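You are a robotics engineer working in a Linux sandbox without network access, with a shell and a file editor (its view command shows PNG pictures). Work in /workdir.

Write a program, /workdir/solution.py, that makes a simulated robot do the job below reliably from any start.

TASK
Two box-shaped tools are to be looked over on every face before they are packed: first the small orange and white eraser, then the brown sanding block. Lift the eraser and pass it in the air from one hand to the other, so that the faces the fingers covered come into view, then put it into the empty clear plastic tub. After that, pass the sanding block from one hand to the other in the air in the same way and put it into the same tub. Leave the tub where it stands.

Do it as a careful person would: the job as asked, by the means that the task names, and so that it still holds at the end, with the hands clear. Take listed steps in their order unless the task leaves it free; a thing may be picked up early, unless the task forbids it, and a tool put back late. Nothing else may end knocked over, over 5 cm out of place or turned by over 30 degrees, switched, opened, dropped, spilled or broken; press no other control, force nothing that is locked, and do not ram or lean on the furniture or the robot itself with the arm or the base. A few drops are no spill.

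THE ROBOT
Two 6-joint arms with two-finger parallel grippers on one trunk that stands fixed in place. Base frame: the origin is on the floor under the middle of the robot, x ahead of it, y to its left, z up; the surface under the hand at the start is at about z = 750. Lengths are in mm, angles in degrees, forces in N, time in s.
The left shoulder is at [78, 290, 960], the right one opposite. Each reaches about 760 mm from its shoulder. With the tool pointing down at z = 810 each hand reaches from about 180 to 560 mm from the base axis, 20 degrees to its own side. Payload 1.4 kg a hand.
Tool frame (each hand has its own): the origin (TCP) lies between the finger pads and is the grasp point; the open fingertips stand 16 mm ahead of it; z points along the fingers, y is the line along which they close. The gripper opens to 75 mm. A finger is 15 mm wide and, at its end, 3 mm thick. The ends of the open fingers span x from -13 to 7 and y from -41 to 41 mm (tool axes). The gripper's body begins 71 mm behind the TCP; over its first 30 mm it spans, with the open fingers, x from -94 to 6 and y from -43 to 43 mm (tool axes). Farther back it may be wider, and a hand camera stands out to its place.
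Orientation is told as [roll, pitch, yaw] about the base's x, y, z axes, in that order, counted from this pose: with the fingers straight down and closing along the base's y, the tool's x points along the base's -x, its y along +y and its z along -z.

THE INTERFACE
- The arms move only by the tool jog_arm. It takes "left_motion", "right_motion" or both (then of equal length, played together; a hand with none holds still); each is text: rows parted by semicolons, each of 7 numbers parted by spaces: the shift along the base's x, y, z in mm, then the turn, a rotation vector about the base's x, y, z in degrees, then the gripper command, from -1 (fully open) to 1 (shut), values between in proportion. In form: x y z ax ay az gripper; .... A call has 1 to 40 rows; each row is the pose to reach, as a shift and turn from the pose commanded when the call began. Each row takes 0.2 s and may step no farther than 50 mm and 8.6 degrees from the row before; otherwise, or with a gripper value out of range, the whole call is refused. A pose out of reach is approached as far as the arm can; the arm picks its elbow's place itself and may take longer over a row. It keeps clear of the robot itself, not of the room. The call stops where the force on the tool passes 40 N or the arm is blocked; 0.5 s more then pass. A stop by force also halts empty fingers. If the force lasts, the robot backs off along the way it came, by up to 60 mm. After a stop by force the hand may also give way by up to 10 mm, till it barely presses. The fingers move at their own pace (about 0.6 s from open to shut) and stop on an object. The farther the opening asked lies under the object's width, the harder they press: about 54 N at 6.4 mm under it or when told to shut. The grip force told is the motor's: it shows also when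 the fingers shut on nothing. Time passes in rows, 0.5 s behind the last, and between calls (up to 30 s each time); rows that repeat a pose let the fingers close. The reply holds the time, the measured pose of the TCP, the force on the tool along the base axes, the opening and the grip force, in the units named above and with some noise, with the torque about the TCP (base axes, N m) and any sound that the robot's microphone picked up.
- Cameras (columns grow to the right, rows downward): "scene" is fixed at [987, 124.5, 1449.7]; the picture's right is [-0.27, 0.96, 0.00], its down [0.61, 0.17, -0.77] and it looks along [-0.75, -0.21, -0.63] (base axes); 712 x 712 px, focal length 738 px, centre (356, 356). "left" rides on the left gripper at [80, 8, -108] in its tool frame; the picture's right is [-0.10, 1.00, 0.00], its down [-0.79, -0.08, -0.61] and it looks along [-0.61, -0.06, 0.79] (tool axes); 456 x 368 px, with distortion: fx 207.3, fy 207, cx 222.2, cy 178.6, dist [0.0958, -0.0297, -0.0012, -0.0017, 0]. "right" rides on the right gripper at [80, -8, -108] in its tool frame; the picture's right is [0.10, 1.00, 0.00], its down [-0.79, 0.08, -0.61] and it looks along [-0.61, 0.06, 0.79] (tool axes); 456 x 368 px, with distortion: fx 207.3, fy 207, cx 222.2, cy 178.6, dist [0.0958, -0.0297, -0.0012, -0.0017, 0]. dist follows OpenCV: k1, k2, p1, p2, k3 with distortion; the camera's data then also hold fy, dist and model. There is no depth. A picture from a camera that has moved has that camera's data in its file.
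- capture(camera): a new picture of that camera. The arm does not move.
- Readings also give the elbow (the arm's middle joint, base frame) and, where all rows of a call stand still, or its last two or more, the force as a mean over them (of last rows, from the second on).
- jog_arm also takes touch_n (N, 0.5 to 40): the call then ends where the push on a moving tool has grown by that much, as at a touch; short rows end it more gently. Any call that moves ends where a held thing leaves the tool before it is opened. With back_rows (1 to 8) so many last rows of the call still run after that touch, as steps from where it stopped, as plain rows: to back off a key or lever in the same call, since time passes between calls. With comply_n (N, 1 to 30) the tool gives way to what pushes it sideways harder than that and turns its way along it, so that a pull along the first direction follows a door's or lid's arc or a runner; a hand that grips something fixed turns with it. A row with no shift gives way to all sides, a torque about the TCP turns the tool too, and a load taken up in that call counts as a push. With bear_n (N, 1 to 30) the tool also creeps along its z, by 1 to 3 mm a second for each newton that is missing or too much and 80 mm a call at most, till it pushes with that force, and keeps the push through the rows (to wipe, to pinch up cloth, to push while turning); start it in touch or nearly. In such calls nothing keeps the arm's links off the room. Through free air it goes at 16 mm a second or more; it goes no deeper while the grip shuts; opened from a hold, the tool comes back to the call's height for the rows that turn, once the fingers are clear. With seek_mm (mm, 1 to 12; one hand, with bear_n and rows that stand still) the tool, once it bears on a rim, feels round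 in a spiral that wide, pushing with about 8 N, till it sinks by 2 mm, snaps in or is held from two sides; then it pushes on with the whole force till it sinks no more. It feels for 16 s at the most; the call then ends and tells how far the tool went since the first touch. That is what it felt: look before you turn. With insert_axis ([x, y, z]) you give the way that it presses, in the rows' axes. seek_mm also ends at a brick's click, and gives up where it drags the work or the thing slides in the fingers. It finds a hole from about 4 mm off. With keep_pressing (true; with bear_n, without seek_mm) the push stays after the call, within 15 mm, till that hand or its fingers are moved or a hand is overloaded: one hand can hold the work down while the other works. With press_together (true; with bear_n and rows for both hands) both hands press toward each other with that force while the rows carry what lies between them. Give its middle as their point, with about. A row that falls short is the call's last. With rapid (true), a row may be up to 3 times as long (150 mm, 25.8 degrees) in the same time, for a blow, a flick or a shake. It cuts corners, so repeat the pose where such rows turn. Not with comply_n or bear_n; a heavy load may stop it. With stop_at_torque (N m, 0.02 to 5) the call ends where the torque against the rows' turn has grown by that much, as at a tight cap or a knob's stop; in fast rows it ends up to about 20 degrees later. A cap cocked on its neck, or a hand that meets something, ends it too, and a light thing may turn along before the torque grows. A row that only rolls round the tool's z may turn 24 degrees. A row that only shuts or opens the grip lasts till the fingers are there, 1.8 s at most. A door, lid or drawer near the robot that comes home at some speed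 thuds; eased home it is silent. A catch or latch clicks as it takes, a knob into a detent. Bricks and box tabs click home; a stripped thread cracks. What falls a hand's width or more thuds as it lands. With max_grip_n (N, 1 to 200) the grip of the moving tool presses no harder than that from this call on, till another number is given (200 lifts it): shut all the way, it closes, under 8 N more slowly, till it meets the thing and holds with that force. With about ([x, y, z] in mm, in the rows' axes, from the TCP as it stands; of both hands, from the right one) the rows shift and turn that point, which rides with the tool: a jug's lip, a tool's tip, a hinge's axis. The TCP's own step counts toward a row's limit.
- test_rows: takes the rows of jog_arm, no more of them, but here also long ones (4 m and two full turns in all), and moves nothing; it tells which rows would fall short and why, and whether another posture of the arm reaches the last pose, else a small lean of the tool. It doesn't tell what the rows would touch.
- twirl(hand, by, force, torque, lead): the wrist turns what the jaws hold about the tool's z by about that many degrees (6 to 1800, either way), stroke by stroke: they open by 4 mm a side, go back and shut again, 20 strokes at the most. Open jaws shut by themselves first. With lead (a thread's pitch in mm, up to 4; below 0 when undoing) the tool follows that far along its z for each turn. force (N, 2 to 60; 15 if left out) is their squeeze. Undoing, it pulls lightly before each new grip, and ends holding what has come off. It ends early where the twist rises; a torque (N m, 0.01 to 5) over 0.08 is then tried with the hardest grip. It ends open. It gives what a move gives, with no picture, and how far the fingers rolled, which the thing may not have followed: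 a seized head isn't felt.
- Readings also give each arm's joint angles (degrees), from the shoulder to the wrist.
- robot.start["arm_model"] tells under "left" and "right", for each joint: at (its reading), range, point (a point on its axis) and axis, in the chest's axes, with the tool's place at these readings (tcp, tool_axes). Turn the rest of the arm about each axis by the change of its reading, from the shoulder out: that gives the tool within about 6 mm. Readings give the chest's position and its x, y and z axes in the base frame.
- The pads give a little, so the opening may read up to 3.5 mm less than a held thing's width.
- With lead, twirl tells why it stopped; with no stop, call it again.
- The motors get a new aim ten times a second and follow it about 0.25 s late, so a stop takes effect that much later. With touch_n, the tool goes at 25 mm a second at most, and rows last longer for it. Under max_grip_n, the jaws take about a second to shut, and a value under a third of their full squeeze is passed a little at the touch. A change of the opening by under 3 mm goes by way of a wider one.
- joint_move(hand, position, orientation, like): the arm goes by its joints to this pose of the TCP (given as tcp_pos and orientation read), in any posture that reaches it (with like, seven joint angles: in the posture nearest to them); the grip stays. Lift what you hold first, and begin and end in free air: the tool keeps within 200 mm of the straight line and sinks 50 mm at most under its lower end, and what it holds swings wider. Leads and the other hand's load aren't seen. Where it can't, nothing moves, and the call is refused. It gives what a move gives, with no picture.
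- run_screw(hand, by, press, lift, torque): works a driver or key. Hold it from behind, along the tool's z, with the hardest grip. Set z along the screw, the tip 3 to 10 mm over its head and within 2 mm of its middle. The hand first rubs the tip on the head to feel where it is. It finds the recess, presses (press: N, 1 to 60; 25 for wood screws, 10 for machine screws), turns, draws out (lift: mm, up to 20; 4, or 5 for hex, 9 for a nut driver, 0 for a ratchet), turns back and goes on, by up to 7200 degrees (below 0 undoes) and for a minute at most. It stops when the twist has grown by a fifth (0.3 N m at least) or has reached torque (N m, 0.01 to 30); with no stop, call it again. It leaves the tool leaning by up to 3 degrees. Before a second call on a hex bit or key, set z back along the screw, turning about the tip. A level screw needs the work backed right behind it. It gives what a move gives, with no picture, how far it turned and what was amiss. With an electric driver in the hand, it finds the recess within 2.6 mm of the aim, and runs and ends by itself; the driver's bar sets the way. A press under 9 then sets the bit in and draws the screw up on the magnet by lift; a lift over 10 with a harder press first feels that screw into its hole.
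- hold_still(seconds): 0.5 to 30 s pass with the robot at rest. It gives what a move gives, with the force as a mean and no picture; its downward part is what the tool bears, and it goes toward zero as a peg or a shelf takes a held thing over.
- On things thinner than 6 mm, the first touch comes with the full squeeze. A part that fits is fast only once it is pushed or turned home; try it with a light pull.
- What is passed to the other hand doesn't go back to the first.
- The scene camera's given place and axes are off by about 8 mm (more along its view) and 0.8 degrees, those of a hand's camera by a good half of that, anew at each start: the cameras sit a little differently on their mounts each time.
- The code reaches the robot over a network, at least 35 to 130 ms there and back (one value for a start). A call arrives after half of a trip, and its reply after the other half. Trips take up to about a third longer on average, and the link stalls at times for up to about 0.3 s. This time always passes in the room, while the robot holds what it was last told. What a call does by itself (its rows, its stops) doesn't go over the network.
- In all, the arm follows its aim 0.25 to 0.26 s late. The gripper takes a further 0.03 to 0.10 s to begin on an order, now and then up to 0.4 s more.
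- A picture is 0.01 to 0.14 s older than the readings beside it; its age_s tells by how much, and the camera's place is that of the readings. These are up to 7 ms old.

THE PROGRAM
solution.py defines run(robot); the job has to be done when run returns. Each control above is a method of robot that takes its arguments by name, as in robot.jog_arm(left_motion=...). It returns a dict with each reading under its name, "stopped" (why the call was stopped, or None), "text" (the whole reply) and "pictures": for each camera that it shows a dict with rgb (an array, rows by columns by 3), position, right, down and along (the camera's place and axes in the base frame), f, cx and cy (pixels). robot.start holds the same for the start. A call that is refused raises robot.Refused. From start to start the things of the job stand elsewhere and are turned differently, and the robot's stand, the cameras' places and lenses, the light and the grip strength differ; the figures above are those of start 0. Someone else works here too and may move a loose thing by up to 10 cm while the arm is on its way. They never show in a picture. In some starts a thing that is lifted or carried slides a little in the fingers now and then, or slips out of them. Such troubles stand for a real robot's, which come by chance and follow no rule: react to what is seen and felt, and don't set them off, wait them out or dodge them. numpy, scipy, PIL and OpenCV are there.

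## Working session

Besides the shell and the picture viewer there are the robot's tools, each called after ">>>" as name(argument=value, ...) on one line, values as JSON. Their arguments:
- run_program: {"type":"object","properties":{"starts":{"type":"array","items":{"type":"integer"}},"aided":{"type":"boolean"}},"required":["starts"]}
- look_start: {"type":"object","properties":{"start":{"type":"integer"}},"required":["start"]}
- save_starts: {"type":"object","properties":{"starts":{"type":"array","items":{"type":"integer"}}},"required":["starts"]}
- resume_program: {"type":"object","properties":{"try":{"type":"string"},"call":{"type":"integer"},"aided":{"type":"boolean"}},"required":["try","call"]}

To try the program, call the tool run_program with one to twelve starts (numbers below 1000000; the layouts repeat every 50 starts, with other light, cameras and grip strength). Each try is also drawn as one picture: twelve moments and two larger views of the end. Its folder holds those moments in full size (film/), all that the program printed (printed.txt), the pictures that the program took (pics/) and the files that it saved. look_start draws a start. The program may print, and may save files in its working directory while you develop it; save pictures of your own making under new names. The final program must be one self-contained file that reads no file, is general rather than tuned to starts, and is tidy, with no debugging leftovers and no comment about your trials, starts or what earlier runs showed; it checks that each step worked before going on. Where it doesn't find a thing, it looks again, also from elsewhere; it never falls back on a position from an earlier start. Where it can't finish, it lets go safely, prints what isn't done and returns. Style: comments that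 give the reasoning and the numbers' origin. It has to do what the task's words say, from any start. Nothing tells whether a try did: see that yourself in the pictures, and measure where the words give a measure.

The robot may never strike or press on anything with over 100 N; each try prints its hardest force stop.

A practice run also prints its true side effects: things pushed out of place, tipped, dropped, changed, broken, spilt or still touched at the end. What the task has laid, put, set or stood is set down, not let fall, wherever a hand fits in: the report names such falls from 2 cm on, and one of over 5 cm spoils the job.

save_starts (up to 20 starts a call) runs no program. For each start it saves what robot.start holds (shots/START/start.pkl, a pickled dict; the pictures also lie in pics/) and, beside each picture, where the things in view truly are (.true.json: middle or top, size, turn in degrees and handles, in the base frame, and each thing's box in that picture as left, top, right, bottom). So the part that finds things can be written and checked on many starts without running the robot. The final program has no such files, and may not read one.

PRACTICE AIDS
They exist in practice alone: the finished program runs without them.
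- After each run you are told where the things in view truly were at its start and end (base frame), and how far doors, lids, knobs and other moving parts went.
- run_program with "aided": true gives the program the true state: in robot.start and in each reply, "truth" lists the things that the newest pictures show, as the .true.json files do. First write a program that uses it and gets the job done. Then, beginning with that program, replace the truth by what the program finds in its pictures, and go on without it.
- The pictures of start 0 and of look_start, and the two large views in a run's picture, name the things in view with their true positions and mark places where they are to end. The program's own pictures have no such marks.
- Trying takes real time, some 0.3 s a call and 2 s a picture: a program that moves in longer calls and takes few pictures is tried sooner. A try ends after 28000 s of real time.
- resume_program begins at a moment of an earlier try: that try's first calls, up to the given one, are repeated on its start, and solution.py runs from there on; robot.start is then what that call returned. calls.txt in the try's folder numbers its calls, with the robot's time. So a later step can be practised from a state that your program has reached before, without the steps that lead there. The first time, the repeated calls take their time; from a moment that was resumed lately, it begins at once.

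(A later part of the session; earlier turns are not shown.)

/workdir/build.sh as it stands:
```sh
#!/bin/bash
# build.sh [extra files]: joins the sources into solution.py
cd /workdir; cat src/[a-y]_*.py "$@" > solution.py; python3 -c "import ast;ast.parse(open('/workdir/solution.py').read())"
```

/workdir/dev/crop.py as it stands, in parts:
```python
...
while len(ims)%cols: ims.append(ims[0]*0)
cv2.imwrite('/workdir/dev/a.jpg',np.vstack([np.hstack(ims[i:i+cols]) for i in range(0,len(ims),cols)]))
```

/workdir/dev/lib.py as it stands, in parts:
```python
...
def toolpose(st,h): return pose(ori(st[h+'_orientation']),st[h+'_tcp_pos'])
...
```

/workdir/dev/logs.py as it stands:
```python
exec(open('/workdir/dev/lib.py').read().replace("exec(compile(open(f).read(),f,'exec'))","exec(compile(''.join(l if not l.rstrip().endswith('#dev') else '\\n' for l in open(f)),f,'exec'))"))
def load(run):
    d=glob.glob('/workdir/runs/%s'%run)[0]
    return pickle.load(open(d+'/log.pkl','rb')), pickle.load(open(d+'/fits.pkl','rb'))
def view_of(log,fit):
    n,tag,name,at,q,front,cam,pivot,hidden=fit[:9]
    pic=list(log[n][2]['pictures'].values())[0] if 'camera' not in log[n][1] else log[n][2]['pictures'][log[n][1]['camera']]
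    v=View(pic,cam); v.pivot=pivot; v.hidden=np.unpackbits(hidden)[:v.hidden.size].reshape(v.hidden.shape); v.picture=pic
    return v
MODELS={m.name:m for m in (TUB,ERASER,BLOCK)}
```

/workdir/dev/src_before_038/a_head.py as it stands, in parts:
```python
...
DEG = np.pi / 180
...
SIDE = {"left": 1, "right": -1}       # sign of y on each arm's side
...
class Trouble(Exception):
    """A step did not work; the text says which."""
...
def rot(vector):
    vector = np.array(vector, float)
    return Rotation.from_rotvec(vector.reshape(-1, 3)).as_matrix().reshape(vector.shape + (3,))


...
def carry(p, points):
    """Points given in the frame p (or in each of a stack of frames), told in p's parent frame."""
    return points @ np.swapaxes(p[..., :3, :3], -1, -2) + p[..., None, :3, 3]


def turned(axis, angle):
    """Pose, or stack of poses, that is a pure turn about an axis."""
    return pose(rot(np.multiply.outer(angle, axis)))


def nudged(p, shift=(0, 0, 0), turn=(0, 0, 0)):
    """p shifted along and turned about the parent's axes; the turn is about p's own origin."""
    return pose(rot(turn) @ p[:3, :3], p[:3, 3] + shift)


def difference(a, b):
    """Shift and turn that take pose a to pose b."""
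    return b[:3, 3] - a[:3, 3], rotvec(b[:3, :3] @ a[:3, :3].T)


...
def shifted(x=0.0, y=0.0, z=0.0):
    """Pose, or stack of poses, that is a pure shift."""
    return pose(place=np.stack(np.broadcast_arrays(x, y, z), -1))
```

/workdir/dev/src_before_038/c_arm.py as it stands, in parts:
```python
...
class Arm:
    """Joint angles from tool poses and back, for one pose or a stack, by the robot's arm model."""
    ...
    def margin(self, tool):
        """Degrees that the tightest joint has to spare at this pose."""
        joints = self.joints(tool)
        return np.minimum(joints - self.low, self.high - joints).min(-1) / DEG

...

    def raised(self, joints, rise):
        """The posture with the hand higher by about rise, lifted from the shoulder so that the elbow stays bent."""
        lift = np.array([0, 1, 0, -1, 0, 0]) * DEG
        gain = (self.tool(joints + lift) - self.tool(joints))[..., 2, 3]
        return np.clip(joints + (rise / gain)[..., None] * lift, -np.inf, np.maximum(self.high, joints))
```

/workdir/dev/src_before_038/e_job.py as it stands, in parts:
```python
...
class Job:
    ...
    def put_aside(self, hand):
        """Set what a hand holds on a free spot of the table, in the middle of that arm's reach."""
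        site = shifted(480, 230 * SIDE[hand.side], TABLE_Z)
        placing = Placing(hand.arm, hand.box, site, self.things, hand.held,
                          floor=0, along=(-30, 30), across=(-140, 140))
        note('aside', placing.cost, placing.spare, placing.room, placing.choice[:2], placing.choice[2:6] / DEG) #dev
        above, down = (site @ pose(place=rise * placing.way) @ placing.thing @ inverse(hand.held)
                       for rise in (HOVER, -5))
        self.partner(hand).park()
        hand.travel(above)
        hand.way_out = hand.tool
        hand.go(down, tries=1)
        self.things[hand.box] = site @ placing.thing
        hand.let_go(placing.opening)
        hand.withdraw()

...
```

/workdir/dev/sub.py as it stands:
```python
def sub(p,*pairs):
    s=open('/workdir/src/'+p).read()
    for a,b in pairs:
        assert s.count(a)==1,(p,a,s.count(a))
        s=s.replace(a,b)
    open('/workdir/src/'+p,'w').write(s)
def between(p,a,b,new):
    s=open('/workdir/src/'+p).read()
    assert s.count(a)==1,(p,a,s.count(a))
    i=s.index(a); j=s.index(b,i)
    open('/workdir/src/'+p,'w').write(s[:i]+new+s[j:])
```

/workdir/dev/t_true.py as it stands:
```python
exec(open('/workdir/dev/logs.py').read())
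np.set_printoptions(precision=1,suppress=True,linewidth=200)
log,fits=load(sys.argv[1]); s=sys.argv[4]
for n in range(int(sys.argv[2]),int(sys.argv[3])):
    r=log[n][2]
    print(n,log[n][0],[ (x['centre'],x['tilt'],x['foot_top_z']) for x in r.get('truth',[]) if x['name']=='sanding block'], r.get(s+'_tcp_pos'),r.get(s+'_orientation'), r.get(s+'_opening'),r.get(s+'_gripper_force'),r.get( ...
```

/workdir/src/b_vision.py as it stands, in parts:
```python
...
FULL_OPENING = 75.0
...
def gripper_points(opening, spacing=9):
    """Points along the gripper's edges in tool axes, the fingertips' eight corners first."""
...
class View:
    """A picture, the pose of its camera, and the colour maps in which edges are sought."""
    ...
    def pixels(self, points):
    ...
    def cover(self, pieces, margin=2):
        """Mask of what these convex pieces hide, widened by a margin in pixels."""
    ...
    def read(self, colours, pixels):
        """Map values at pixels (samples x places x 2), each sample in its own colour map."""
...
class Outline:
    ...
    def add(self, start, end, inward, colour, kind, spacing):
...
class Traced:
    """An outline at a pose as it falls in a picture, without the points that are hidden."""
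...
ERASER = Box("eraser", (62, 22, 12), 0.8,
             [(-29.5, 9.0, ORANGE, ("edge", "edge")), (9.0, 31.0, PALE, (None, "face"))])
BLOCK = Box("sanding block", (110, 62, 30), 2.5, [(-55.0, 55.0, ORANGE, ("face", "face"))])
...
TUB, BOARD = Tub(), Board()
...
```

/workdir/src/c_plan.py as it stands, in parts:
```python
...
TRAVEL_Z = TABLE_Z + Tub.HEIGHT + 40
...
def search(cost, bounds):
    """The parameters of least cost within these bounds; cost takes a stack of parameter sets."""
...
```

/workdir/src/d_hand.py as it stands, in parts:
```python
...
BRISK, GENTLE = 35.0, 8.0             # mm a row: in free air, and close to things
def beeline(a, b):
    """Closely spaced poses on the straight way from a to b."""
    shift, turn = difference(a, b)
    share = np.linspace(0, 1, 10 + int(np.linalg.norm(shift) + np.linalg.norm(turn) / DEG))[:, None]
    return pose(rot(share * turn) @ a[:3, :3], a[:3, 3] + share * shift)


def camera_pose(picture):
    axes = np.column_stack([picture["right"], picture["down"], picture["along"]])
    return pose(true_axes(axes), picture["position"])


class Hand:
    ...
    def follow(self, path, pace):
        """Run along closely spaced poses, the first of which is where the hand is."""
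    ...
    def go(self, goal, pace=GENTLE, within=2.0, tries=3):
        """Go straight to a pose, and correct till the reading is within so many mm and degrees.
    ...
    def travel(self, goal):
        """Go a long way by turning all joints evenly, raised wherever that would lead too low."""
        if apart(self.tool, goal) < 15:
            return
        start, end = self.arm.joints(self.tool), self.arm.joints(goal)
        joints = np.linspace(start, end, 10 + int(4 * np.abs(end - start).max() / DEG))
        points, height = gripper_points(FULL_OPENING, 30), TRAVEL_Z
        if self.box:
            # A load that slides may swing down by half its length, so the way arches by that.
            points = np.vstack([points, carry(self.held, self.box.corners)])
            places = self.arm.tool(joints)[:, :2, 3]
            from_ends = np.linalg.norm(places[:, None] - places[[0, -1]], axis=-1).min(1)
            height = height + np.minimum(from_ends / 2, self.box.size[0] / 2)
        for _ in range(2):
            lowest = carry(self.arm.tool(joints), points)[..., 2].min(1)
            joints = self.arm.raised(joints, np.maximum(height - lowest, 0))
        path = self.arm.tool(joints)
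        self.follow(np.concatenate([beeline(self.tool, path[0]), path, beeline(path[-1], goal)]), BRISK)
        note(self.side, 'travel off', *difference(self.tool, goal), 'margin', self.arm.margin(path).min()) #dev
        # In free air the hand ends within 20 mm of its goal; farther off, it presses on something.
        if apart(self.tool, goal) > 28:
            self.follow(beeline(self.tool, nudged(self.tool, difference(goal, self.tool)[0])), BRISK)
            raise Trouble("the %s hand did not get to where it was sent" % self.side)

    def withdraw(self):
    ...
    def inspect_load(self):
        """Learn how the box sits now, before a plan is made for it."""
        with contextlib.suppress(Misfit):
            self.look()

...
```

```bash
cd /workdir && cat > dev/ed.py <<'E'
exec(open('/workdir/dev/sub.py').read())
sub('d_hand.py',('''            self.follow(beeline(self.tool, nudged(self.tool, difference(goal, self.tool)[0])), BRISK)
            raise Trouble("the %s hand did not get to where it was sent" % self.side)
''','''            self.relent(goal)
            raise Trouble("the %s hand did not get to where it was sent" % self.side)

    def relent(self, goal):
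        """Stop pressing: take back as much of the command as the hand has stayed behind its goal."""
        self.follow(beeline(self.tool, nudged(self.tool, difference(goal, self.tool)[0])), BRISK)
'''))
sub('e_job.py',('''        hand.go(down, tries=1)
''','''        hand.go(down, tries=1)
        # A hand that still pressed on the box would drop onto the table as it opens.
        hand.relent(down)
'''))
E
python3 dev/ed.py; sed -n 78,86p runs/037_start239/calls.txt | cut -c1-120
cat > dev/replay.py <<'E'

# ---- development only: rebuild the state from a log, then go on live
import pickle as _pk
_OLD = _pk.load(open('/workdir/runs/%s/log.pkl' % REPLAY[0], 'rb'))
class _Replay:
    def __init__(s, robot): s._r = robot; s.start = _OLD[0][2]; s.Refused = robot.Refused; s.n = 0
    def __getattr__(s, name):
        def call(**k):
            s.n += 1
            if s.n <= REPLAY[1]:
                assert _OLD[s.n][0] == name, (s.n, name)
                return _OLD[s.n][2]
            return getattr(s._r, name)(**k)
        return call
_run3 = run
def run(robot): _run3(_Replay(robot))
_pass = Job.pass_over
_done = set()
def pass_over(self, box, giver):
    if box is BLOCK and not _done:
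        _done.add(1)
        if MODE == 'stand':
            giver.inspect_load(); self.put_aside(giver); raise Trouble('forced stand')
        if MODE == 'tub':
            self.passed.add(box); return
    _pass(self, box, giver)
Job.pass_over = pass_over
E
echo "REPLAY, MODE = ('037_start239', 81), 'hang'" > dev/cfg.py; ./build.sh dev/spy.py dev/cfg.py dev/replay.py
```

```text
78 164.3 s capture
79 166.7 s jog_arm
80 166.8 s capture
81 168.9 s jog_arm
82 169.0 s capture
83 175.5 s jog_arm
84 175.6 s capture
85 176.9 s jog_arm
86 181.3 s jog_arm
```

>>> resume_program(try="037_start239", call=81, aided=true)

```text
start 239: the program ran to its end; ended at 268 s after 40 calls; force stops 0; side effects: none; picture: runs/040_start239/film.png
truly, at the start (base frame, mm): eraser middle [420.0, -234.0, 756.0], turned 50.0 degrees; scrap tub middle [424.0, 33.0, 785.0], turned 69.0 degrees; sanding block middle [441.0, 244.0, 765.0], turned 93.0 degrees
truly, at the end (base frame, mm): eraser middle [448.0, 11.0, 765.0], turned 67.0 degrees; scrap tub middle [424.0, 33.0, 785.0], turned 69.0 degrees; sanding block middle [418.0, 37.0, 785.0], turned -120.0 degrees; pot of red poster paint middle [400.0, 710.0, 771.0], turned 90.0 degrees; pot of green poster paint middle [400.0, 800.0, 771.0], turned 90.0 degrees; unpainted foam flower head middle [570.0, 711.0, 759.0], turned 104.0 degrees; flat paint brush middle [475.0, 790.0, 755.0], turned 92.0 degrees
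truly, parts that move: wooden box lid turns from 0 (shut) to 100 (open) degrees: -0 at the start, -0 to -0 on the way, -0 at the end
Done: the eraser was passed from hand to hand and is in the tub.
Done: the sanding block was passed from hand to hand and is in the tub.
```

```bash
cd /workdir && grep -v '    go\|  steer\|travel off\|board' runs/040_start239/notes.txt | awk '/lift/{n++} n>=2' | cut -c1-150; echo "REPLAY, MODE = ('037_start239', 81), 'stand'" > dev/cfg.py; ./build.sh dev/spy.py dev/cfg.py dev/replay.py
```

```text
[80] lift [0. 0. 0.] 48.30 48.30
[82] load left 0.70 [-8.7 -0.  59.1] [  0.  -86.2   0. ] op 61.50
[82] passing 14.22 26.81 23.56 [-14.5  26.8  37.5  -0.   -0.3  -0.1] pitch -17.83 [20.6 -0.   4.3]
[87] pass 120.00 1.00 [10.2  1.8 -8.2] [ 3.9 -3.1 -2.4]
[89] pass 75.00 1.00 [-7.5  0.2  4.1] [ 3.4 -2.9 -2.6]
[91] watch sanding block 0.98 [-1.6  0.1  1.6] [-0.9 -0.5 -1.2]
[93] watch sanding block 0.83 [-1.2 -1.6 -1.7] [ 0.9 -0.2  1.1]
[95] closed right 29.50 [20.2 -0.   3.7]
[100] placing 1.93 26.05 19.73 [5.2 2.5] [-12.3 -23.5  -1.7  -1.1] 0.79 floor 4.00
[104] tub 0.91 [-10.6  19.   11.9] [ 3.3 -1.8 -3.4] shown 0.87
[104] placing 1.17 29.16 21.04 [4.4 3.2] [-10.1  -6.2  -0.6  -2.3] 0.77 floor 4.00
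[107] watch tub 1.00 [ 4.5 -1.3 -3.7] [ 0.3 -1.4  0.8]
[111] watch tub 1.00 [ 2.2 -0.7  1.5] [-0.  -0.1 -0.3]
[115] watch tub 1.00 [-4.8 -1.8 -1.6] [0.3 0.5 0.2]
[119] after 0.98 1.00 [ 5.7  6.7 31.3] [ 4.4  3.2 36.1] 1
```

>>> resume_program(try="037_start239", call=81, aided=true)

```text
start 239: the program ran to its end; ended at 310 s after 66 calls; force stops 0; side effects: none; picture: runs/041_start239/film.png
truly, at the start (base frame, mm): eraser middle [420.0, -234.0, 756.0], turned 50.0 degrees; scrap tub middle [424.0, 33.0, 785.0], turned 69.0 degrees; sanding block middle [441.0, 244.0, 765.0], turned 93.0 degrees
truly, at the end (base frame, mm): eraser middle [449.0, 11.0, 765.0], turned 67.0 degrees; scrap tub middle [424.0, 33.0, 785.0], turned 69.0 degrees; sanding block middle [412.0, 25.0, 785.0], turned -121.0 degrees; pot of red poster paint middle [400.0, 710.0, 771.0], turned 90.0 degrees; pot of green poster paint middle [400.0, 800.0, 771.0], turned 90.0 degrees; unpainted foam flower head middle [570.0, 711.0, 759.0], turned 104.0 degrees; flat paint brush middle [475.0, 790.0, 755.0], turned 92.0 degrees
truly, parts that move: wooden box lid turns from 0 (shut) to 100 (open) degrees: -0 at the start, -0 to -0 on the way, -0 at the end
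Forced stand.
Done: the eraser was passed from hand to hand and is in the tub.
Done: the sanding block was passed from hand to hand and is in the tub.
```

```bash
cd /workdir && grep -v '    go\|  steer\|travel off\|board' runs/041_start239/notes.txt | awk '/lift/{n++} n>=2' | cut -c1-150; python3 dev/t_true.py 041_start239 83 90 left;  echo "REPLAY, MODE = ('037_start239', 81), 'tub'" > dev/cfg.py; ./build.sh dev/spy.py dev/cfg.py dev/replay.py
```

```text
[80] lift [0. 0. 0.] 48.30 48.30
[82] load left 0.72 [-8.7 -0.  59.1] [ -0.  -86.1  -0. ] op 61.50
[82] aside 5.48 17.44 85.50 [-29.9  18.5] [53.5 22.6 -1.6  5.5]
[87] TROUBLE forced stand
[90] survey tub 0.80 (array([424.3,  63.9, 750. ]), 2)
[90] survey sanding block 0.97 (array([438.4, 290.3, 805. ]), 0)
[90] grasps [('left', np.float64(3.4), 21, 97), ('right', np.float64(3388.4), -43, 17)]
[93] hover 0.90 [  6.5 -33.2  -1.9] [ 1.3 -1.2  2.3]
[93] neartub 0.56 [4.3 6.5 0.1]
[93] grasp left 3.23 20.98 97.11 [-8.3  2.4] [1. 0.]
[96] watch sanding block 0.88 [-3.2 -2.1  1.8] [ 0.4 -0.4 -0.5]
[98] watch sanding block 0.90 [-0.4 -1.7  0.9] [ 0.2 -0.2  0.3]
[100] watch sanding block 0.79 [ 0.2  2.  -2. ] [-0.4  0.3  0.4]
[103] watch sanding block 0.80 [-0.2 -2.1 -0.1] [-0.2  0.  -0.4]
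[104] closed left 61.70 [ 4.2  0.  45.9]
[105] lift [0. 0. 0.] 88.87 88.87
[107] passing 11.50 27.17 11.86 [-9.6 21.9 37.7 -0.  -0.3 -0.1] pitch -21.86 [30.2  0.  -0.8]
[112] pass 120.00 1.00 [ 13.3   6.4 -13. ] [ 5.  -5.9 -3.1]
[114] pass 75.00 0.98 [-11.2  -2.6   5.4] [ 6.6 -2.3  2.3]
[117] watch sanding block 0.95 [ 0.7 -1.  -2.2] [1.1 0.2 0.6]
[120] watch sanding block 0.93 [-0.3 -2.3 -1.4] [-0.3  0.2 -0.5]
[122] watch sanding block 0.87 [-3.1  1.5 -0.1] [-1.9 -0.1 -0.5]
[125] closed right 29.50 [31.4  0.  -1.5]
[130] placing 2.52 25.00 19.96 [4.6 4. ] [-14.7 -11.3  -2.9  -0.3] 0.65 floor 4.00
[134] tub 0.92 [-4.5 -8.2 10.9] [ 3.5 -1.6  0.2] shown 0.79
[134] placing 0.94 30.00 21.64 [3.9 4. ] [-9.4 -8.4 -0.4 -2.1] 0.64 floor 4.00
[137] watch tub 0.87 [ 6.5 -4.3 -2.4] [-1.2 -1.2 -0.6]
[139] watch tub 0.98 [-1.5  0.4  0.1] [ 0.4 -0.4  0.4]
[141] load right 0.50 [31.4  0.  -1.5] [-0.  21.9  0. ] op 29.00
[141] watch tub 1.00 [-2.5 -2.6 -1. ] [1.  0.2 0.6]
[145] after 0.96 1.00 [-4.3  8.  29.6] [ 3.9  4.  35.9] 1
83 jog_arm [([434.0, 247.0, 925.0], 89, [867.0, 984.0])] [422.9, 240.4, 983.3] [-6.6, -4.9, 54.3] 61.2 57.7 [-8.8, 0.6, -4.2] 8 3.91 -7.25 -36.70 1.00;-12.66 -35.05 109.12 4.83 -8.30 -42.67 1.00'}
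84 jog_arm [([447.0, 248.0, 808.0], 89, [750.0, 866.0])] [435.9, 241.2, 865.4] [-5.3, -4.9, 53.5] 61.2 57.8 [-3.3, 0.4, 6.9]  -126.76 1.11 2.12 -0.23 1.00;9.92 0.46 -134.11 1.17 2.24 -0.24 1.00'}
85 jog_arm [([447.0, 248.0, 808.0], 89, [750.0, 866.0])] [436.0, 241.4, 865.8] [-5.4, -5.0, 53.5] 61.2 58.1 [1.8, -0.1, 6.4] {'left_motion': '-1.93 0.69 4.58 0.00 0.00 0.00 1.00'}
86 jog_arm [([445.0, 250.0, 805.0], 90, [750.0, 860.0])] [437.9, 241.3, 864.5] [-5.5, -5.6, 53.6] 70.2 0.2 [-0.2, -0.5, 3.3] 0 0.00 0.00 0.00 0.00 0.00 -0.87;0.00 0.00 0.00 0.00 0.00 0.00 -0.87'}
87 jog_arm [([438.0, 252.0, 805.0], 90, [750.0, 860.0])] [417.6, 241.7, 966.1] [-4.4, -4.2, 53.8] 70.2 0.0 [0.0, -0.3, -0.5] 18 -1.06 -0.42 0.53 -0.87;-15.00 -0.90 118.80 -1.21 -0.47 0.60 -0.87'}
88 hold_still [([438.0, 252.0, 805.0], 90, [750.0, 860.0])] [417.7, 241.5, 966.2] [-4.4, -4.2, 53.7] 70.2 0.0 [0.2, 1.1, -2.9] {'seconds': 1}
89 jog_arm [([438.0, 252.0, 805.0], 90, [750.0, 860.0])] [302.6, 459.8, 984.9] [-0.9, 0.1, 0.3] 70.2 0.0 [3.0, -0.3, 0.9] 9 2.38 5.66 -47.60 -0.87;-117.70 218.50 13.80 2.10 5.95 -53.49 -0.87'}
```

>>> resume_program(try="037_start239", call=81, aided=true)

```text
start 239: the program ran to its end; ended at 979 s after 423 calls; force stops 0; side effects: sanding block on the floor; picture: runs/042_start239/film.png
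truly, at the start (base frame, mm): eraser middle [420.0, -234.0, 756.0], turned 50.0 degrees; scrap tub middle [424.0, 33.0, 785.0], turned 69.0 degrees; sanding block middle [441.0, 244.0, 765.0], turned 93.0 degrees
truly, at the end (base frame, mm): eraser middle [448.0, 11.0, 765.0], turned 67.0 degrees; scrap tub middle [424.0, 33.0, 785.0], turned 69.0 degrees; pot of red poster paint middle [400.0, 710.0, 771.0], turned 90.0 degrees; pot of green poster paint middle [400.0, 800.0, 771.0], turned 90.0 degrees; unpainted foam flower head middle [570.0, 711.0, 759.0], turned 104.0 degrees; flat paint brush middle [475.0, 790.0, 755.0], turned 92.0 degrees
truly, parts that move: wooden box lid turns from 0 (shut) to 100 (open) degrees: -0 at the start, -0 to -0 on the way, -0 at the end
The left hand was stopped: stopped in row 7 (left hand): the held thing left the tool; the commanded pose is now the measured one.
The sanding block was not found.
The sanding block was not found.
The sanding block was not found.
The sanding block was not found.
The sanding block was not found.
The sanding block was not found.
The sanding block was not found.
The sanding block was not found.
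The sanding block was not found.
The sanding block was not found.
The sanding block was not found.
The sanding block was not found.
The sanding block was not found.
The sanding block was not found.
The sanding block was not found.
The sanding block was not found.
The sanding block was not found.
The sanding block was not found.
The sanding block was not found.
Done: the eraser was passed from hand to hand and is in the tub.
Not done: the sanding block was passed from hand to hand but is not seen in the tub.
```

```bash
cd /workdir && ls runs | tail -3 && grep -v '  steer\|board' runs/042_start239/notes.txt | awk '/lift/{n++} n>=2' | head -16 | cut -c1-170; python3 dev/t_true.py 042_start239 81 92 left | cut -c1-170; python3 - <<'E'
import pickle
log=pickle.load(open('/workdir/runs/042_start239/log.pkl','rb'))
for n in range(82,92):
    if log[n][0]=='jog_arm' and log[n][2]['stopped']:
        print(n, log[n][1]); print(log[n][2]['text'][:900])
E
```

```text
040_start239
041_start239
042_start239
[80] lift [0. 0. 0.] 48.30 48.30
[82] load left 0.72 [-8.7 -0.  59.1] [ -0.  -86.1  -0. ] op 61.50
[82] placing 8.63 14.24 22.55 [30.2 16.8] [-90.5  -4.4  -5.5   1.9] 1.00 floor 4.00
[83] TROUBLE the left hand was stopped: stopped in row 7 (left hand): the held thing left the tool; the commanded pose is now the measured one
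[86] left travel off [2.2 2.1 1.1] [ 0. -0. -0.] margin 11.17
[87] survey tub 0.78 (array([424.3,  63.8, 750. ]), 2)
[87] survey sanding block 0.64 (array([657.5, 514.6, 765. ]), 2)
[89] left travel off [-1.9 -2.3 -4.4] [-0.  0.  0.] margin 11.75
[90] survey tub 0.40 (array([719.7,  15.7, 750. ]), 2)
[90] survey sanding block 0.01 (array([510.8, 548.7, 781. ]), 1)
[91] left travel off [1.8 1.1 2.5] [ 0.  0. -0.] margin 16.30
[92] survey tub 0.48 (array([686.6, 229.7, 750. ]), 2)
[92] survey sanding block 0.35 (array([671.6, 561.9, 765. ]), 2)
[93] left travel off [ 0.3 -2.5  6.4] [ 0. -0.  0.] margin 17.19
[94] survey tub 0.92 (array([433.9,  38.4, 750. ]), 2)
[94] survey sanding block 0.27 (array([505.8, 145.8, 805. ]), 0)
81 jog_arm [([431.0, 277.0, 807.0], 82, [751.0, 864.0])] [435.1, 273.3, 866.7] [1.1, 1.2, 96.5] 61.5 57.9 [0.8, -0.8, -3.7] 3.57 95.32 0.00 0.00 0.00 1.00;-0.40 4.12 110.
82 capture [([433.0, 278.0, 809.0], 82, [752.0, 866.0])] None None None None None {'camera': 'left'}
83 jog_arm [([525.0, 234.0, 42.0], 172, [20.0, 65.0])] [369.3, 257.3, 988.9] [-0.9, 1.3, 87.6] 0.0 44.2 [1.6, -0.1, 1.5] 6 -11.28 -108.48 1.00;-42.86 -187.63 111.30 5.14 
84 hold_still [([578.0, 237.0, 15.0], 180, [0.0, 30.0])] [369.2, 257.2, 988.6] [-0.9, 1.3, 87.5] 0.0 44.1 [2.9, 0.4, 1.2] {'seconds': 1}
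85 jog_arm [([578.0, 237.0, 15.0], 180, [0.0, 30.0])] [369.2, 257.2, 988.6] [-0.9, 1.3, 87.5] 19.9 0.0 [0.8, -0.3, 1.2] .00 0.00 0.00 0.00 0.00 0.00 0.47;0.00 0.00 0.00 0
86 jog_arm [([578.0, 237.0, 15.0], 180, [0.0, 30.0])] [297.8, 457.9, 978.9] [0.0, 0.3, 0.2] 19.9 0.2 [-1.8, -1.4, -0.1] 10 1.72 -0.37 -81.38 0.47;-69.20 202.80 -8.60 1.71
87 capture [([578.0, 237.0, 15.0], 180, [0.0, 30.0])] None None None None None {'camera': 'scene'}
88 jog_arm [([578.0, 237.0, 15.0], 180, [0.0, 30.0])] [298.8, 459.3, 979.0] [0.2, 0.0, 0.3] 6.1 0.0 [0.5, 0.6, -0.8] .00 0.00 0.00 0.00 0.00 0.00 0.84;0.00 0.00 0.00 0.00
89 jog_arm [([578.0, 237.0, 15.0], 180, [0.0, 30.0])] [341.9, 432.3, 904.4] [0.3, -0.5, -0.3] 6.1 0.1 [-0.1, 0.5, 1.9] 49 -0.13 -0.01 -0.20 0.84;41.20 -29.30 -79.00 -0.20
90 capture [] None None None None None {'camera': 'left'}
91 jog_arm [] [438.2, 428.9, 897.5] [0.0, 0.0, 0.1] 6.1 0.2 [-8.2, -1.4, -2.1] 85 -2.42 -0.27 0.44 0.27 0.84;98.10 -2.30 -4.40 -0.30 0.50 0.30 0.84'}
83 {'left_motion': '-18.39 -1.03 29.45 0.00 -0.00 0.00 1.00;-36.28 -2.03 58.10 0.00 -0.00 0.00 1.00;-54.67 -3.06 87.55 0.00 -0.00 0.00 1.00;-68.26 -6.60 110.64 0.01 -0.19 -1.74 1.00;-69.14 -16.47 116.34 0.07 -0.85 -8.02 1.00;-70.78 -26.05 122.33 0.15 -1.51 -14.29 1.00;-72.98 -35.30 128.42 0.26 -2.16 -20.57 1.00;-75.43 -44.21 134.34 0.38 -2.81 -26.84 1.00;-78.08 -52.79 140.08 0.53 -3.46 -33.11 1.00;-80.86 -61.04 145.64 0.70 -4.10 -39.38 1.00;-83.73 -68.98 151.03 0.90 -4.74 -45.65 1.00;-86.64 -76.63 156.23 1.12 -5.38 -51.92 1.00;-81.96 -85.97 153.66 1.37 -6.02 -58.18 1.00;-75.13 -96.23 148.32 1.65 -6.66 -64.44 1.00;-68.56 -107.39 142.67 1.97 -7.34 -71.04 1.00;-63.20 -118.15 137.66 2.31 -7.98 -77.30 1.00;-58.35 -129.18 132.68 2.69 -8.63 -83.54 1.00;-53.96 -140.51 127.69 3.09 -9.28 -89.79 1.00;-49.99 -152.14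 122.67 3.54 -9.94 -96.03 1.00;-46.43 -164.10 117.60 4.03 -10.61 -102.26 1.00;-43.28 -176.41 112.48 4.56 -11.28 -108.48 1.00;-42.86 -187.63 111.30 5.14 -11.96 -114.70 1.00'}
t: 203.8
left_tcp_pos: [369.3, 257.3, 988.9]
left_orientation: [-0.9, 1.3, 87.6]
left_force: [1.6, -0.1, 1.5]
left_wrist_torque: [0.05, 0.03, -0.11]
left_opening: 0.0
left_gripper_force: 44.2
left_joint angles: [-1.0, 7.8, 0.0, 94.5, 77.0, 88.6, 86.6]
left_elbow: [114.3, 299.6, 1222.1]
right_tcp_pos: [298.0, -462.2, 987.0]
right_orientation: [0.2, -0.3, -0.5]
right_force: [0.0, 0.8, 0.7]
right_wrist_torque: [-0.01, 0.04, -0.01]
right_opening: 41.8
right_gripper_force: 0.1
right_joint angles: [-30.1, 11.5, 0.0, 90.3, 78.0, 89.7, -29.6]
right_elbow: [123.2, -334.9, 1214.8]
left joints allow a turn about the tool's z of: [220.0, -30.0]
chest position: [0.0, -0.1, 960.0]
chest axes: [[1.0, 0.0, 0.0], [0.0, 1.0, 0.0], [0.0, 0.0, 1.0]]
heard: thud
stopped in row 7 (left hand): the held thing left the tool; the commanded pose is now the measured one
```

```bash
cd /workdir && ls runs/042_start239/pics | head; ls runs/042_start239/*087_survey* ; python3 - <<'E'
exec(open('/workdir/dev/logs.py').read())
log,fits=load('042_start239')
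p=log[87][2]['pictures']['scene']; v=View(p,camera_pose(p))
im=cv2.resize((255*(p['rgb'][...,::-1]/255.)**0.7).astype(np.uint8),None,fx=1.5,fy=1.5)
for x in (250,300,350,400):
    pts=v.pixels(np.array([(x,y,750.) for y in np.arange(-600,601,20)]))*1.5
    cv2.polylines(im,[pts.astype(np.int32)],False,(0,255,0),1); cv2.putText(im,str(x),tuple(pts[30].astype(int)),0,0.5,(0,255,255))
cv2.imwrite('/workdir/dev/a.jpg',im)
E
```

```text
103_left.json
103_left.png
110_scene.json
110_scene.png
113_left.json
113_left.png
115_left.json
115_left.png
118_left.json
118_left.png
runs/042_start239/v046_087_survey.jpg
runs/042_start239/v047_087_survey.jpg
```

View /workdir/dev/a.jpg

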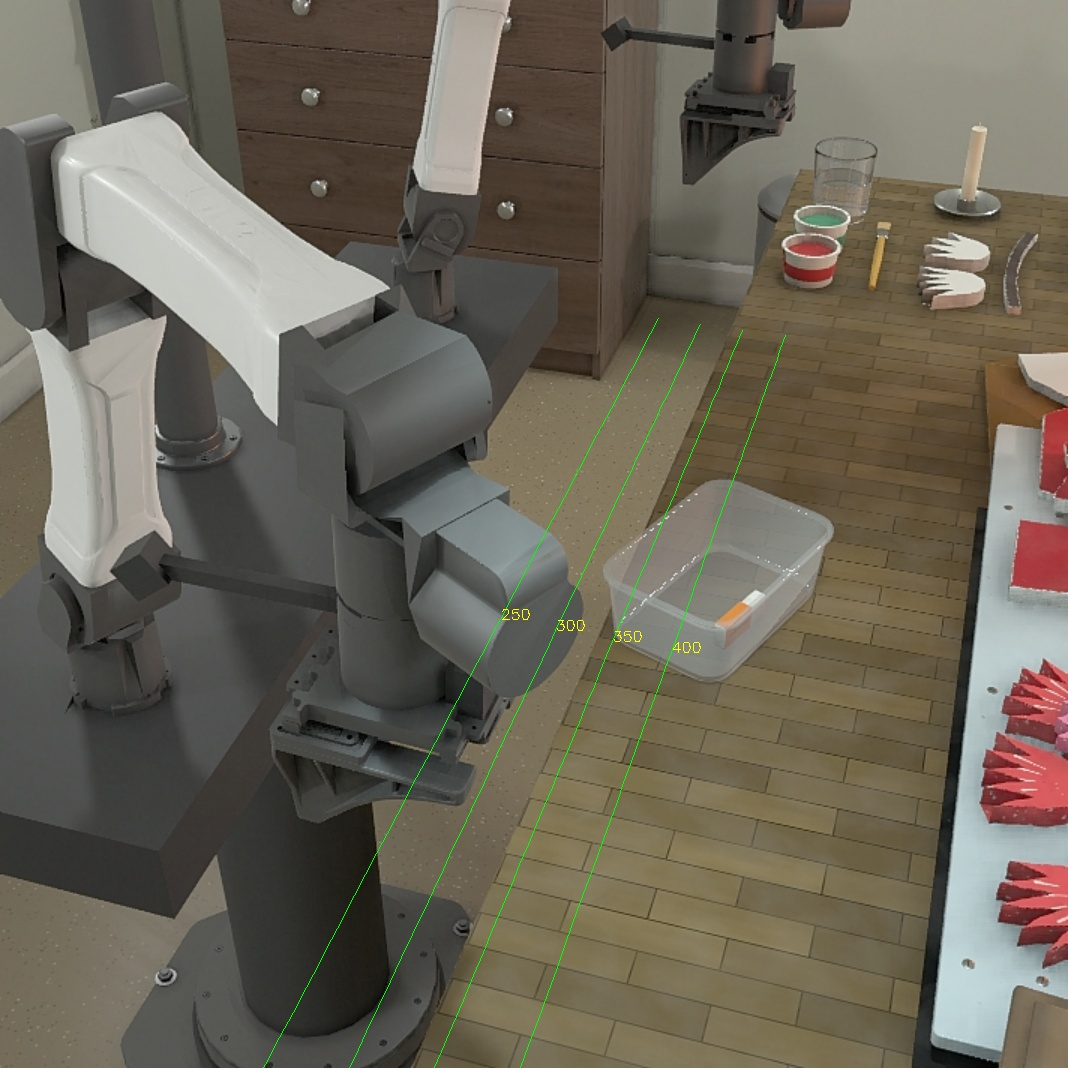

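```bash
cd /workdir && cat > dev/t_edge.py <<'E'
exec(open('/workdir/dev/logs.py').read())
import re
np.set_printoptions(precision=1,suppress=True,linewidth=200)
rows=[];slips=[]
for d in sorted(sum((glob.glob('/workdir/runs/'+a) for a in sys.argv[1:]),[])):
    try: log,fits=load(d.split('/')[-1])
    except Exception: continue
    t=open(d+'/notes.txt').read(); b=[float(x) for x in re.findall(r'\] board \[ *(\d+)',t)]
    if not b: continue
    edge=np.median(b)-300
    R=dict(log[0][2]); worst={}
    for n in range(1,len(log)):
        name,k,r=log[n]
        if name=='jog_arm':
            s='left' if 'left_motion' in k else 'right'
            if R[s+'_gripper_force']>20 and R[s+'_opening']>5:
                m=np.array([x.split() for x in k[s+'_motion'].split(';')],float)
                if m[0,6]==1 and np.abs(m[:,:3]).max()>60:
                    T=toolpose(R,s); op=R[s+'_opening']
                    c=np.array([25 if op>25 else 15,0,8.])
                    P=np.array([T[:3,3]+x[:3]+rot(x[3:6]*DEG)@T[:3,:3]@c for x in m])
                    kind=('block' if op>25 else 'eraser')+(' giver' if op>40 or 15<op<25 else ' taker')
                    rows+=[(kind,p[0]-edge,p[2],d[-12:],n,P[[0,-1],0].min()-edge) for p in P]
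                    if r['stopped'] and 'left the tool' in r['stopped']:
                        i=int(re.search(r'row (\d+)',r['stopped'])[1]); slips.append((d[-12:],n,kind,i,len(m),(P[i-1]-(edge,0,0)).round()))
        R.update({a:b for a,b in r.items()})
for kind in sorted({r[0] for r in rows}):
    a=np.array([r[1] for r in rows if r[0]==kind]); e=np.array([r[5] for r in rows if r[0]==kind])
    print(kind,len(a),'x from edge pct',np.percentile(a,[0,1,5,10,25,50]).round(),'share <0 %.3f <40 %.3f <70 %.3f'%((a<0).mean(),(a<40).mean(),(a<70).mean()),' ends',np.percentile(e,[0,5,25]).round())
for s in slips: print(s)
E
python3 dev/t_edge.py '02[3-7]*' '03[67]*'; python3 - <<'E'
import json,glob,numpy as np
print(sorted(glob.glob('/workdir/shots/*'))[:3])
E
```

```text
block giver 2353 x from edge pct [ 42.  62.  85.  99. 130. 174.] share <0 0.000 <40 0.000 <70 0.024  ends [42. 62. 89.]
block taker 3866 x from edge pct [-83. -26.  18.  38.  68. 102.] share <0 0.028 <40 0.110 <70 0.265  ends [-83. -22.  51.]
eraser giver 2566 x from edge pct [  3.  45.  71.  90. 132. 184.] share <0 0.000 <40 0.009 <70 0.047  ends [ 3. 48. 83.]
eraser taker 2634 x from edge pct [ 34.  40.  52.  63.  84. 121.] share <0 0.000 <40 0.010 <70 0.140  ends [34. 48. 76.]
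('/023_start51', 38, 'eraser giver', 7, 7, array([ 126., -106.,  868.]))
('/023_start52', 21, 'eraser giver', 7, 7, array([  44., -274.,  868.]))
('/023_start60', 84, 'block giver', 7, 8, array([106., 324., 855.]))
('025_start124', 80, 'block giver', 7, 7, array([133., 375., 868.]))
('025_start125', 27, 'eraser giver', 8, 8, array([ 104., -162.,  864.]))
('025_start128', 23, 'eraser giver', 8, 9, array([ 178., -139.,  846.]))
('037_start167', 97, 'block giver', 7, 7, array([185., 344., 865.]))
('037_start171', 87, 'block giver', 7, 7, array([ 80., 244., 869.]))
['/workdir/shots/0', '/workdir/shots/1', '/workdir/shots/10']
```

```bash
cd /workdir && cat > dev/ed.py <<'E'
exec(open('/workdir/dev/sub.py').read())
s=open('/workdir/src/c_arm.py').read()
i=s.index('    def raised(')
open('/workdir/src/c_arm.py','w').write(s[:i]+'''    def raised(self, joints, rise):
        """The posture with the hand higher by about rise.

        Straight up keeps a load over the table.  The less the elbow has to spare, the more the
        hand is lifted from the shoulder instead, which draws it back and leaves the elbow bent."""
        tool, lift = self.tool(joints), np.array([0, 1, 0, -1, 0, 0]) * DEG
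        by_shoulder = (rise / (self.tool(joints + lift) - tool)[..., 2, 3])[..., None] * lift
        straight_up = self.joints(shifted(z=rise) @ tool) - self.joints(tool)
        share = np.clip(((joints + straight_up - self.low)[..., 2:3] / DEG - 20) / 20, 0, 1)
        return np.minimum(joints + share * straight_up + (1 - share) * by_shoulder, np.maximum(self.high, joints))
''')
E
python3 dev/ed.py; cat > dev/t_raise.py <<'E'
exec(open('/workdir/dev/logs.py').read())
import re
np.set_printoptions(precision=1,suppress=True,linewidth=200)
def old(self, joints, rise):
    lift = np.array([0, 1, 0, -1, 0, 0]) * DEG
    gain = (self.tool(joints + lift) - self.tool(joints))[..., 2, 3]
    return np.clip(joints + (rise / gain)[..., None] * lift, -np.inf, np.maximum(self.high, joints))
out=[]
for d in sorted(sum((glob.glob('/workdir/runs/'+a) for a in sys.argv[1:]),[])):
    log,fits=load(d.split('/')[-1])
    t=open(d+'/notes.txt').read(); b=[float(x) for x in re.findall(r'\] board \[ *(\d+)',t)]
    edge=np.median(b)-300
    trav={int(x) for x in re.findall(r'\[(\d+)\] \w+ travel off',t)}
    R=dict(log[0][2]); arms={s:Arm(R,s) for s in SIDE}
    for n in range(1,len(log)):
        name,k,r=log[n]
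        if n in trav and name=='jog_arm':
            s='left' if 'left_motion' in k else 'right'; arm=arms[s]
            A,B=toolpose(R,s),toolpose(r,s); op=R[s+'_opening']
            box=None if not (R[s+'_gripper_force']>20 and op>8) else BLOCK if op>25 else ERASER
            held=shifted(25 if box is BLOCK else 15,0,8)@(turned(X,90*DEG) if op<15 or 25<op<35 else np.eye(4))
            res=[]
            for f in (old,Arm.raised):
                st,en=arm.joints(A),arm.joints(B)
                joints=np.linspace(st,en,10+int(4*np.abs(en-st).max()/DEG))
                points,height=gripper_points(FULL_OPENING,30),TRAVEL_Z
                if box:
                    points=np.vstack([points,carry(held,box.corners)]); places=arm.tool(joints)[:,:2,3]
                    height=height+np.minimum(np.linalg.norm(places[:,None]-places[[0,-1]],axis=-1).min(1)/2,box.size[0]/2)
                for _ in range(2):
                    lowest=carry(arm.tool(joints),points)[...,2].min(1); joints=f(arm,joints,np.maximum(height-lowest,0))
                path=arm.tool(joints); lowest=carry(path,points)[...,2].min(1)
                res+=[arm.margin(path).min(),(path@held)[:,0,3].min()-edge,(lowest-height).min(),np.linalg.norm(np.diff(path[:,:3,3],axis=0),axis=1).max(),(joints[:,2]-arm.low[2]).min()/DEG]
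            out.append((0 if box is None else 1 if box is ERASER else 2,*res))
        R.update(r)
a=np.array(out)
for k in range(3):
    b=a[a[:,0]==k]; print(('empty','eraser','block')[k],len(b))
    for i,nm in enumerate(('margin','x from edge','height','step','elbow')):
        print('  ',nm,np.percentile(b[:,1+i],[0,2,10,50,100]),'->',np.percentile(b[:,6+i],[0,2,10,50,100]),' diff',np.percentile(b[:,6+i]-b[:,1+i],[0,2,50,98,100]))
E
python3 dev/t_raise.py '027*' '036*' '037*'
```

```text
empty 628
   margin [ 0.4  3.8  6.  10.6 36.7] -> [ 0.4  3.8  6.  10.6 36.7]  diff [-0.6 -0.1  0.   0.   0. ]
   x from edge [nan nan nan nan nan] -> [nan nan nan nan nan]  diff [nan nan nan nan nan]
   height [ -0.   -0.   -0.   22.  192.3] -> [ -0.   -0.   -0.   22.  192.3]  diff [0. 0. 0. 0. 0.]
   step [0.1 0.5 0.6 1.4 3. ] -> [0.1 0.5 0.6 1.4 3. ]  diff [-0.1 -0.   0.   0.   0.1]
   elbow [ 6.  14.8 24.9 47.8 64.1] -> [ 6.  14.8 24.9 47.8 64.1]  diff [-2.4 -0.8  0.   0.   0. ]
eraser 106
   margin [ 8.7 11.2 13.  22.7 50.3] -> [ 8.7 11.2 13.  22.  44.6]  diff [-5.7 -1.8  0.   0.   0. ]
   x from edge [nan nan nan nan nan] -> [nan nan nan nan nan]  diff [nan nan nan nan nan]
   height [-0.  -0.  -0.  -0.   6.4] -> [-0.  -0.  -0.  -0.   6.4]  diff [0. 0. 0. 0. 0.]
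   step [0.5 0.5 0.6 1.  2. ] -> [0.5 0.5 0.6 1.  2. ]  diff [-0.2 -0.1  0.   0.1  0.2]
   elbow [ 8.7 13.2 17.7 33.4 55.9] -> [ 8.7 13.2 17.7 32.9 52.7]  diff [-11.8 -10.9  -0.3   0.    0. ]
block 152
   margin [ 3.3  6.8 12.3 22.6 32.5] -> [ 3.3  6.8 12.3 22.4 31.6]  diff [-2.4 -2.3 -0.   0.   0. ]
   x from edge [nan nan nan nan nan] -> [nan nan nan nan nan]  diff [nan nan nan nan nan]
   height [-0.2 -0.2 -0.1 -0.   9.3] -> [-0.  -0.  -0.  -0.   9.3]  diff [0.  0.  0.  0.2 0.2]
   step [0.4 0.6 0.8 1.2 2.7] -> [0.4 0.6 0.7 1.2 2.7]  diff [-0.3 -0.2 -0.   0.2  0.3]
   elbow [ 9.9 10.  15.1 31.4 52.7] -> [ 9.9 10.  15.1 30.1 48.6]  diff [-13.  -10.7  -0.4   0.    0. ]
numpy/_core/fromnumeric.py:3860: RuntimeWarning: Mean of empty slice.
  return _methods._mean(a, axis=axis, dtype=dtype,
numpy/_core/_methods.py:144: RuntimeWarning: invalid value encountered in scalar divide
  ret = ret.dtype.type(ret / rcount)
```

```bash
cd /workdir && cat > dev/t_step.py <<'E'
exec(open('/workdir/dev/logs.py').read())
import re
np.set_printoptions(precision=2,suppress=True,linewidth=200)
# for the first look over the tub with a load: what would each step aside show?
for d in sorted(sum((glob.glob('/workdir/runs/'+a) for a in sys.argv[1:]),[])):
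    log,fits=load(d.split('/')[-1])
    t=open(d+'/notes.txt').read(); edge=np.median([float(x) for x in re.findall(r'\] board \[ *(\d+)',t)])-300
    for i,f in enumerate(fits):
        if f[1]!='tub' or i<2: continue
        a,b=fits[i-2],fits[i-1]
        if not(a[1] in('same','load') and b[1] in('same','load') and a[0]==f[0]-2): continue
        side=log[a[0]][1]['camera']; arm=Arm(log[0][2],side); v=view_of(log,a); tool=a[9][0]; tub=f[9]
        v.hidden=v.hidden|v.cover([carry(a[3],MODELS[a[2]].corners)],4)
        sh=lambda s: Traced(v,TUB,nudged(tub,-s)).share_shown
        if sh(np.zeros(3))>=0.55: continue
        steps=[l*rot(an*DEG*Z)@X for l in (70,120) for an in range(0,360,30)]
        steps=[s for s in steps if arm.margin(nudged(tool,s))>6]
        s0=max(steps,key=sh); ok=[s for s in steps if s[0]>-1]; ok2=[s for s in steps if s[0]>-40]
        s1=max(ok,key=sh) if ok else np.zeros(3); s2=max(ok2,key=sh) if ok2 else np.zeros(3)
        print(d[-12:],a[2][:6],'x %4.0f tub %4.0f'%(a[3][0,3]-edge,tub[0,3]-edge),'none %.2f'%sh(np.zeros(3)),'| best %.2f'%sh(s0),s0[:2].round(),'| forward %.2f'%sh(s1),s1[:2].round(),'| -35 %.2f'%sh(s2),s2[:2].round(),'q %.2f'%f[4])
E
python3 dev/t_step.py '027*' '036*' '037*'
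```

```text
027_start107 eraser x  144 tub  151 none 0.55 | best 0.84 [-70.   0.] | forward 0.46 [ 0. 70.] | -35 0.62 [-35. -61.] q 0.82
027_start107 sandin x  115 tub  151 none 0.23 | best 0.78 [-120.    0.] | forward 0.37 [  60. -104.] | -35 0.37 [  60. -104.] q 0.75
027_start108 sandin x   35 tub   53 none 0.35 | best 0.72 [-120.    0.] | forward 0.52 [104. -60.] | -35 0.52 [104. -60.] q 0.95
027_start109 sandin x   46 tub   66 none 0.30 | best 0.88 [-120.    0.] | forward 0.56 [  60. -104.] | -35 0.56 [  60. -104.] q 0.91
027_start110 sandin x  127 tub  157 none 0.13 | best 0.50 [-120.    0.] | forward 0.30 [  -0. -120.] | -35 0.30 [  -0. -120.] q 0.78
027_start136 sandin x  112 tub  121 none 0.40 | best 0.71 [-60. 104.] | forward 0.60 [  0. 120.] | -35 0.60 [  0. 120.] q 0.94
027_start136 sandin x  110 tub  121 none 0.40 | best 0.74 [-60. 104.] | forward 0.56 [  -0. -120.] | -35 0.56 [  -0. -120.] q 0.81
027_start137 sandin x   38 tub   60 none 0.27 | best 0.83 [-120.    0.] | forward 0.59 [  60. -104.] | -35 0.59 [  60. -104.] q 0.98
027_start150 sandin x  118 tub  108 none 0.45 | best 0.71 [-104.  -60.] | forward 0.44 [104. -60.] | -35 0.53 [-35. -61.] q 1.00
027_start151 eraser x  127 tub  138 none 0.54 | best 0.87 [-35. -61.] | forward 0.65 [ -0. -70.] | -35 0.87 [-35. -61.] q 0.97
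027_start151 sandin x  112 tub  138 none 0.36 | best 0.62 [-35.  61.] | forward 0.47 [  -0. -120.] | -35 0.62 [-35.  61.] q 0.96
027_start152 sandin x   60 tub   91 none 0.25 | best 0.86 [-120.    0.] | forward 0.56 [  60. -104.] | -35 0.56 [  60. -104.] q 0.86
027_start153 sandin x   98 tub  125 none 0.32 | best 0.83 [-104.   60.] | forward 0.54 [  -0. -120.] | -35 0.54 [  -0. -120.] q 0.91
027_start154 sandin x  147 tub  179 none 0.35 | best 0.85 [-60. 104.] | forward 0.37 [  -0. -120.] | -35 0.59 [-35.  61.] q 0.76
027_start155 sandin x   79 tub  105 none 0.29 | best 0.71 [-60. 104.] | forward 0.44 [  -0. -120.] | -35 0.44 [  -0. -120.] q 0.89
036_start156 sandin x  152 tub  159 none 0.42 | best 0.77 [-104.  -60.] | forward 0.50 [ 61. -35.] | -35 0.50 [ 61. -35.] q 0.95
036_start157 sandin x  124 tub  151 none 0.28 | best 0.80 [-120.    0.] | forward 0.45 [  -0. -120.] | -35 0.45 [  -0. -120.] q 0.80
036_start158 sandin x   51 tub   66 none 0.28 | best 0.83 [-104.  -60.] | forward 0.46 [  60. -104.] | -35 0.46 [  60. -104.] q 0.91
036_start159 sandin x   44 tub   66 none 0.35 | best 0.90 [-120.    0.] | forward 0.52 [  60. -104.] | -35 0.52 [  60. -104.] q 0.89
036_start160 eraser x  158 tub  161 none 0.53 | best 0.79 [ 0. 70.] | forward 0.79 [ 0. 70.] | -35 0.79 [ 0. 70.] q 0.97
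036_start160 sandin x  131 tub  161 none 0.12 | best 0.51 [-104.  -60.] | forward 0.21 [  -0. -120.] | -35 0.21 [  -0. -120.] q 0.77
036_start161 sandin x  102 tub  116 none 0.44 | best 0.52 [-120.    0.] | forward 0.27 [ 35. -61.] | -35 0.34 [-35.  61.] q 0.95
036_start162 sandin x  166 tub  201 none 0.29 | best 0.63 [-104.   60.] | forward 0.30 [  -0. -120.] | -35 0.30 [  -0. -120.] q 0.87
036_start256 eraser x  185 tub  158 none 0.49 | best 0.95 [  -0. -120.] | forward 0.95 [  -0. -120.] | -35 0.95 [  -0. -120.] q 0.86
036_start256 sandin x  153 tub  159 none 0.40 | best 0.79 [-104.  -60.] | forward 0.51 [ 61. -35.] | -35 0.51 [ 61. -35.] q 0.89
036_start306 eraser x  195 tub  160 none 0.31 | best 0.59 [-104.  -60.] | forward 0.56 [ -0. -70.] | -35 0.57 [-35. -61.] q 0.97
036_start306 sandin x  148 tub  160 none 0.29 | best 0.81 [-104.  -60.] | forward 0.40 [  60. -104.] | -35 0.44 [-35. -61.] q 0.92
036_start324 sandin x   69 tub   99 none 0.35 | best 0.71 [ -60. -104.] | forward 0.42 [  -0. -120.] | -35 0.46 [-35. -61.] q 0.98
036_start328 sandin x  115 tub  105 none 0.41 | best 0.79 [ -60. -104.] | forward 0.47 [  -0. -120.] | -35 0.56 [-35. -61.] q 0.98
036_start339 sandin x   67 tub   83 none 0.37 | best 0.87 [-120.    0.] | forward 0.52 [ -0. -70.] | -35 0.52 [ -0. -70.] q 0.91
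037_start164 sandin x   89 tub  110 none 0.44 | best 0.87 [-120.    0.] | forward 0.61 [  60. -104.] | -35 0.61 [  60. -104.] q 0.97
037_start165 sandin x   71 tub   80 none 0.37 | best 0.54 [-104.  -60.] | forward 0.37 [  -0. -120.] | -35 0.49 [-35.  61.] q 0.98
037_start166 sandin x   95 tub  112 none 0.29 | best 0.70 [-120.    0.] | forward 0.46 [  60. -104.] | -35 0.46 [  60. -104.] q 0.87
037_start167 eraser x  189 tub  197 none 0.54 | best 0.85 [ -60. -104.] | forward 0.65 [  0. 120.] | -35 0.84 [-35. -61.] q 0.84
037_start167 sandin x  155 tub  197 none 0.25 | best 0.63 [-104.   60.] | forward 0.32 [  -0. -120.] | -35 0.32 [  -0. -120.] q 0.82
037_start168 sandin x  105 tub  115 none 0.33 | best 0.84 [-104.  -60.] | forward 0.56 [104. -60.] | -35 0.56 [104. -60.] q 0.89
037_start169 sandin x  nan tub  nan none 0.36 | best 0.91 [-60. 104.] | forward 0.69 [  -0. -120.] | -35 0.69 [  -0. -120.] q 0.94
037_start170 sandin x  145 tub  176 none 0.17 | best 0.66 [-104.   60.] | forward 0.49 [  -0. -120.] | -35 0.49 [  -0. -120.] q 0.86
037_start171 sandin x  138 tub  175 none 0.26 | best 0.48 [-104.   60.] | forward 0.25 [  -0. -120.] | -35 0.25 [  -0. -120.] q 0.90
037_start172 sandin x   70 tub   87 none 0.43 | best 0.70 [-60. 104.] | forward 0.67 [  -0. -120.] | -35 0.67 [  -0. -120.] q 0.99
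037_start173 sandin x  160 tub  187 none 0.37 | best 0.87 [-104.   60.] | forward 0.69 [  60. -104.] | -35 0.69 [  60. -104.] q 0.82
037_start175 sandin x  172 tub  195 none 0.10 | best 0.44 [ -60. -104.] | forward 0.24 [  -0. -120.] | -35 0.24 [  -0. -120.] q 0.86
numpy/_core/fromnumeric.py:3860: RuntimeWarning: Mean of empty slice.
  return _methods._mean(a, axis=axis, dtype=dtype,
numpy/_core/_methods.py:144: RuntimeWarning: invalid value encountered in scalar divide
  ret = ret.dtype.type(ret / rcount)
```

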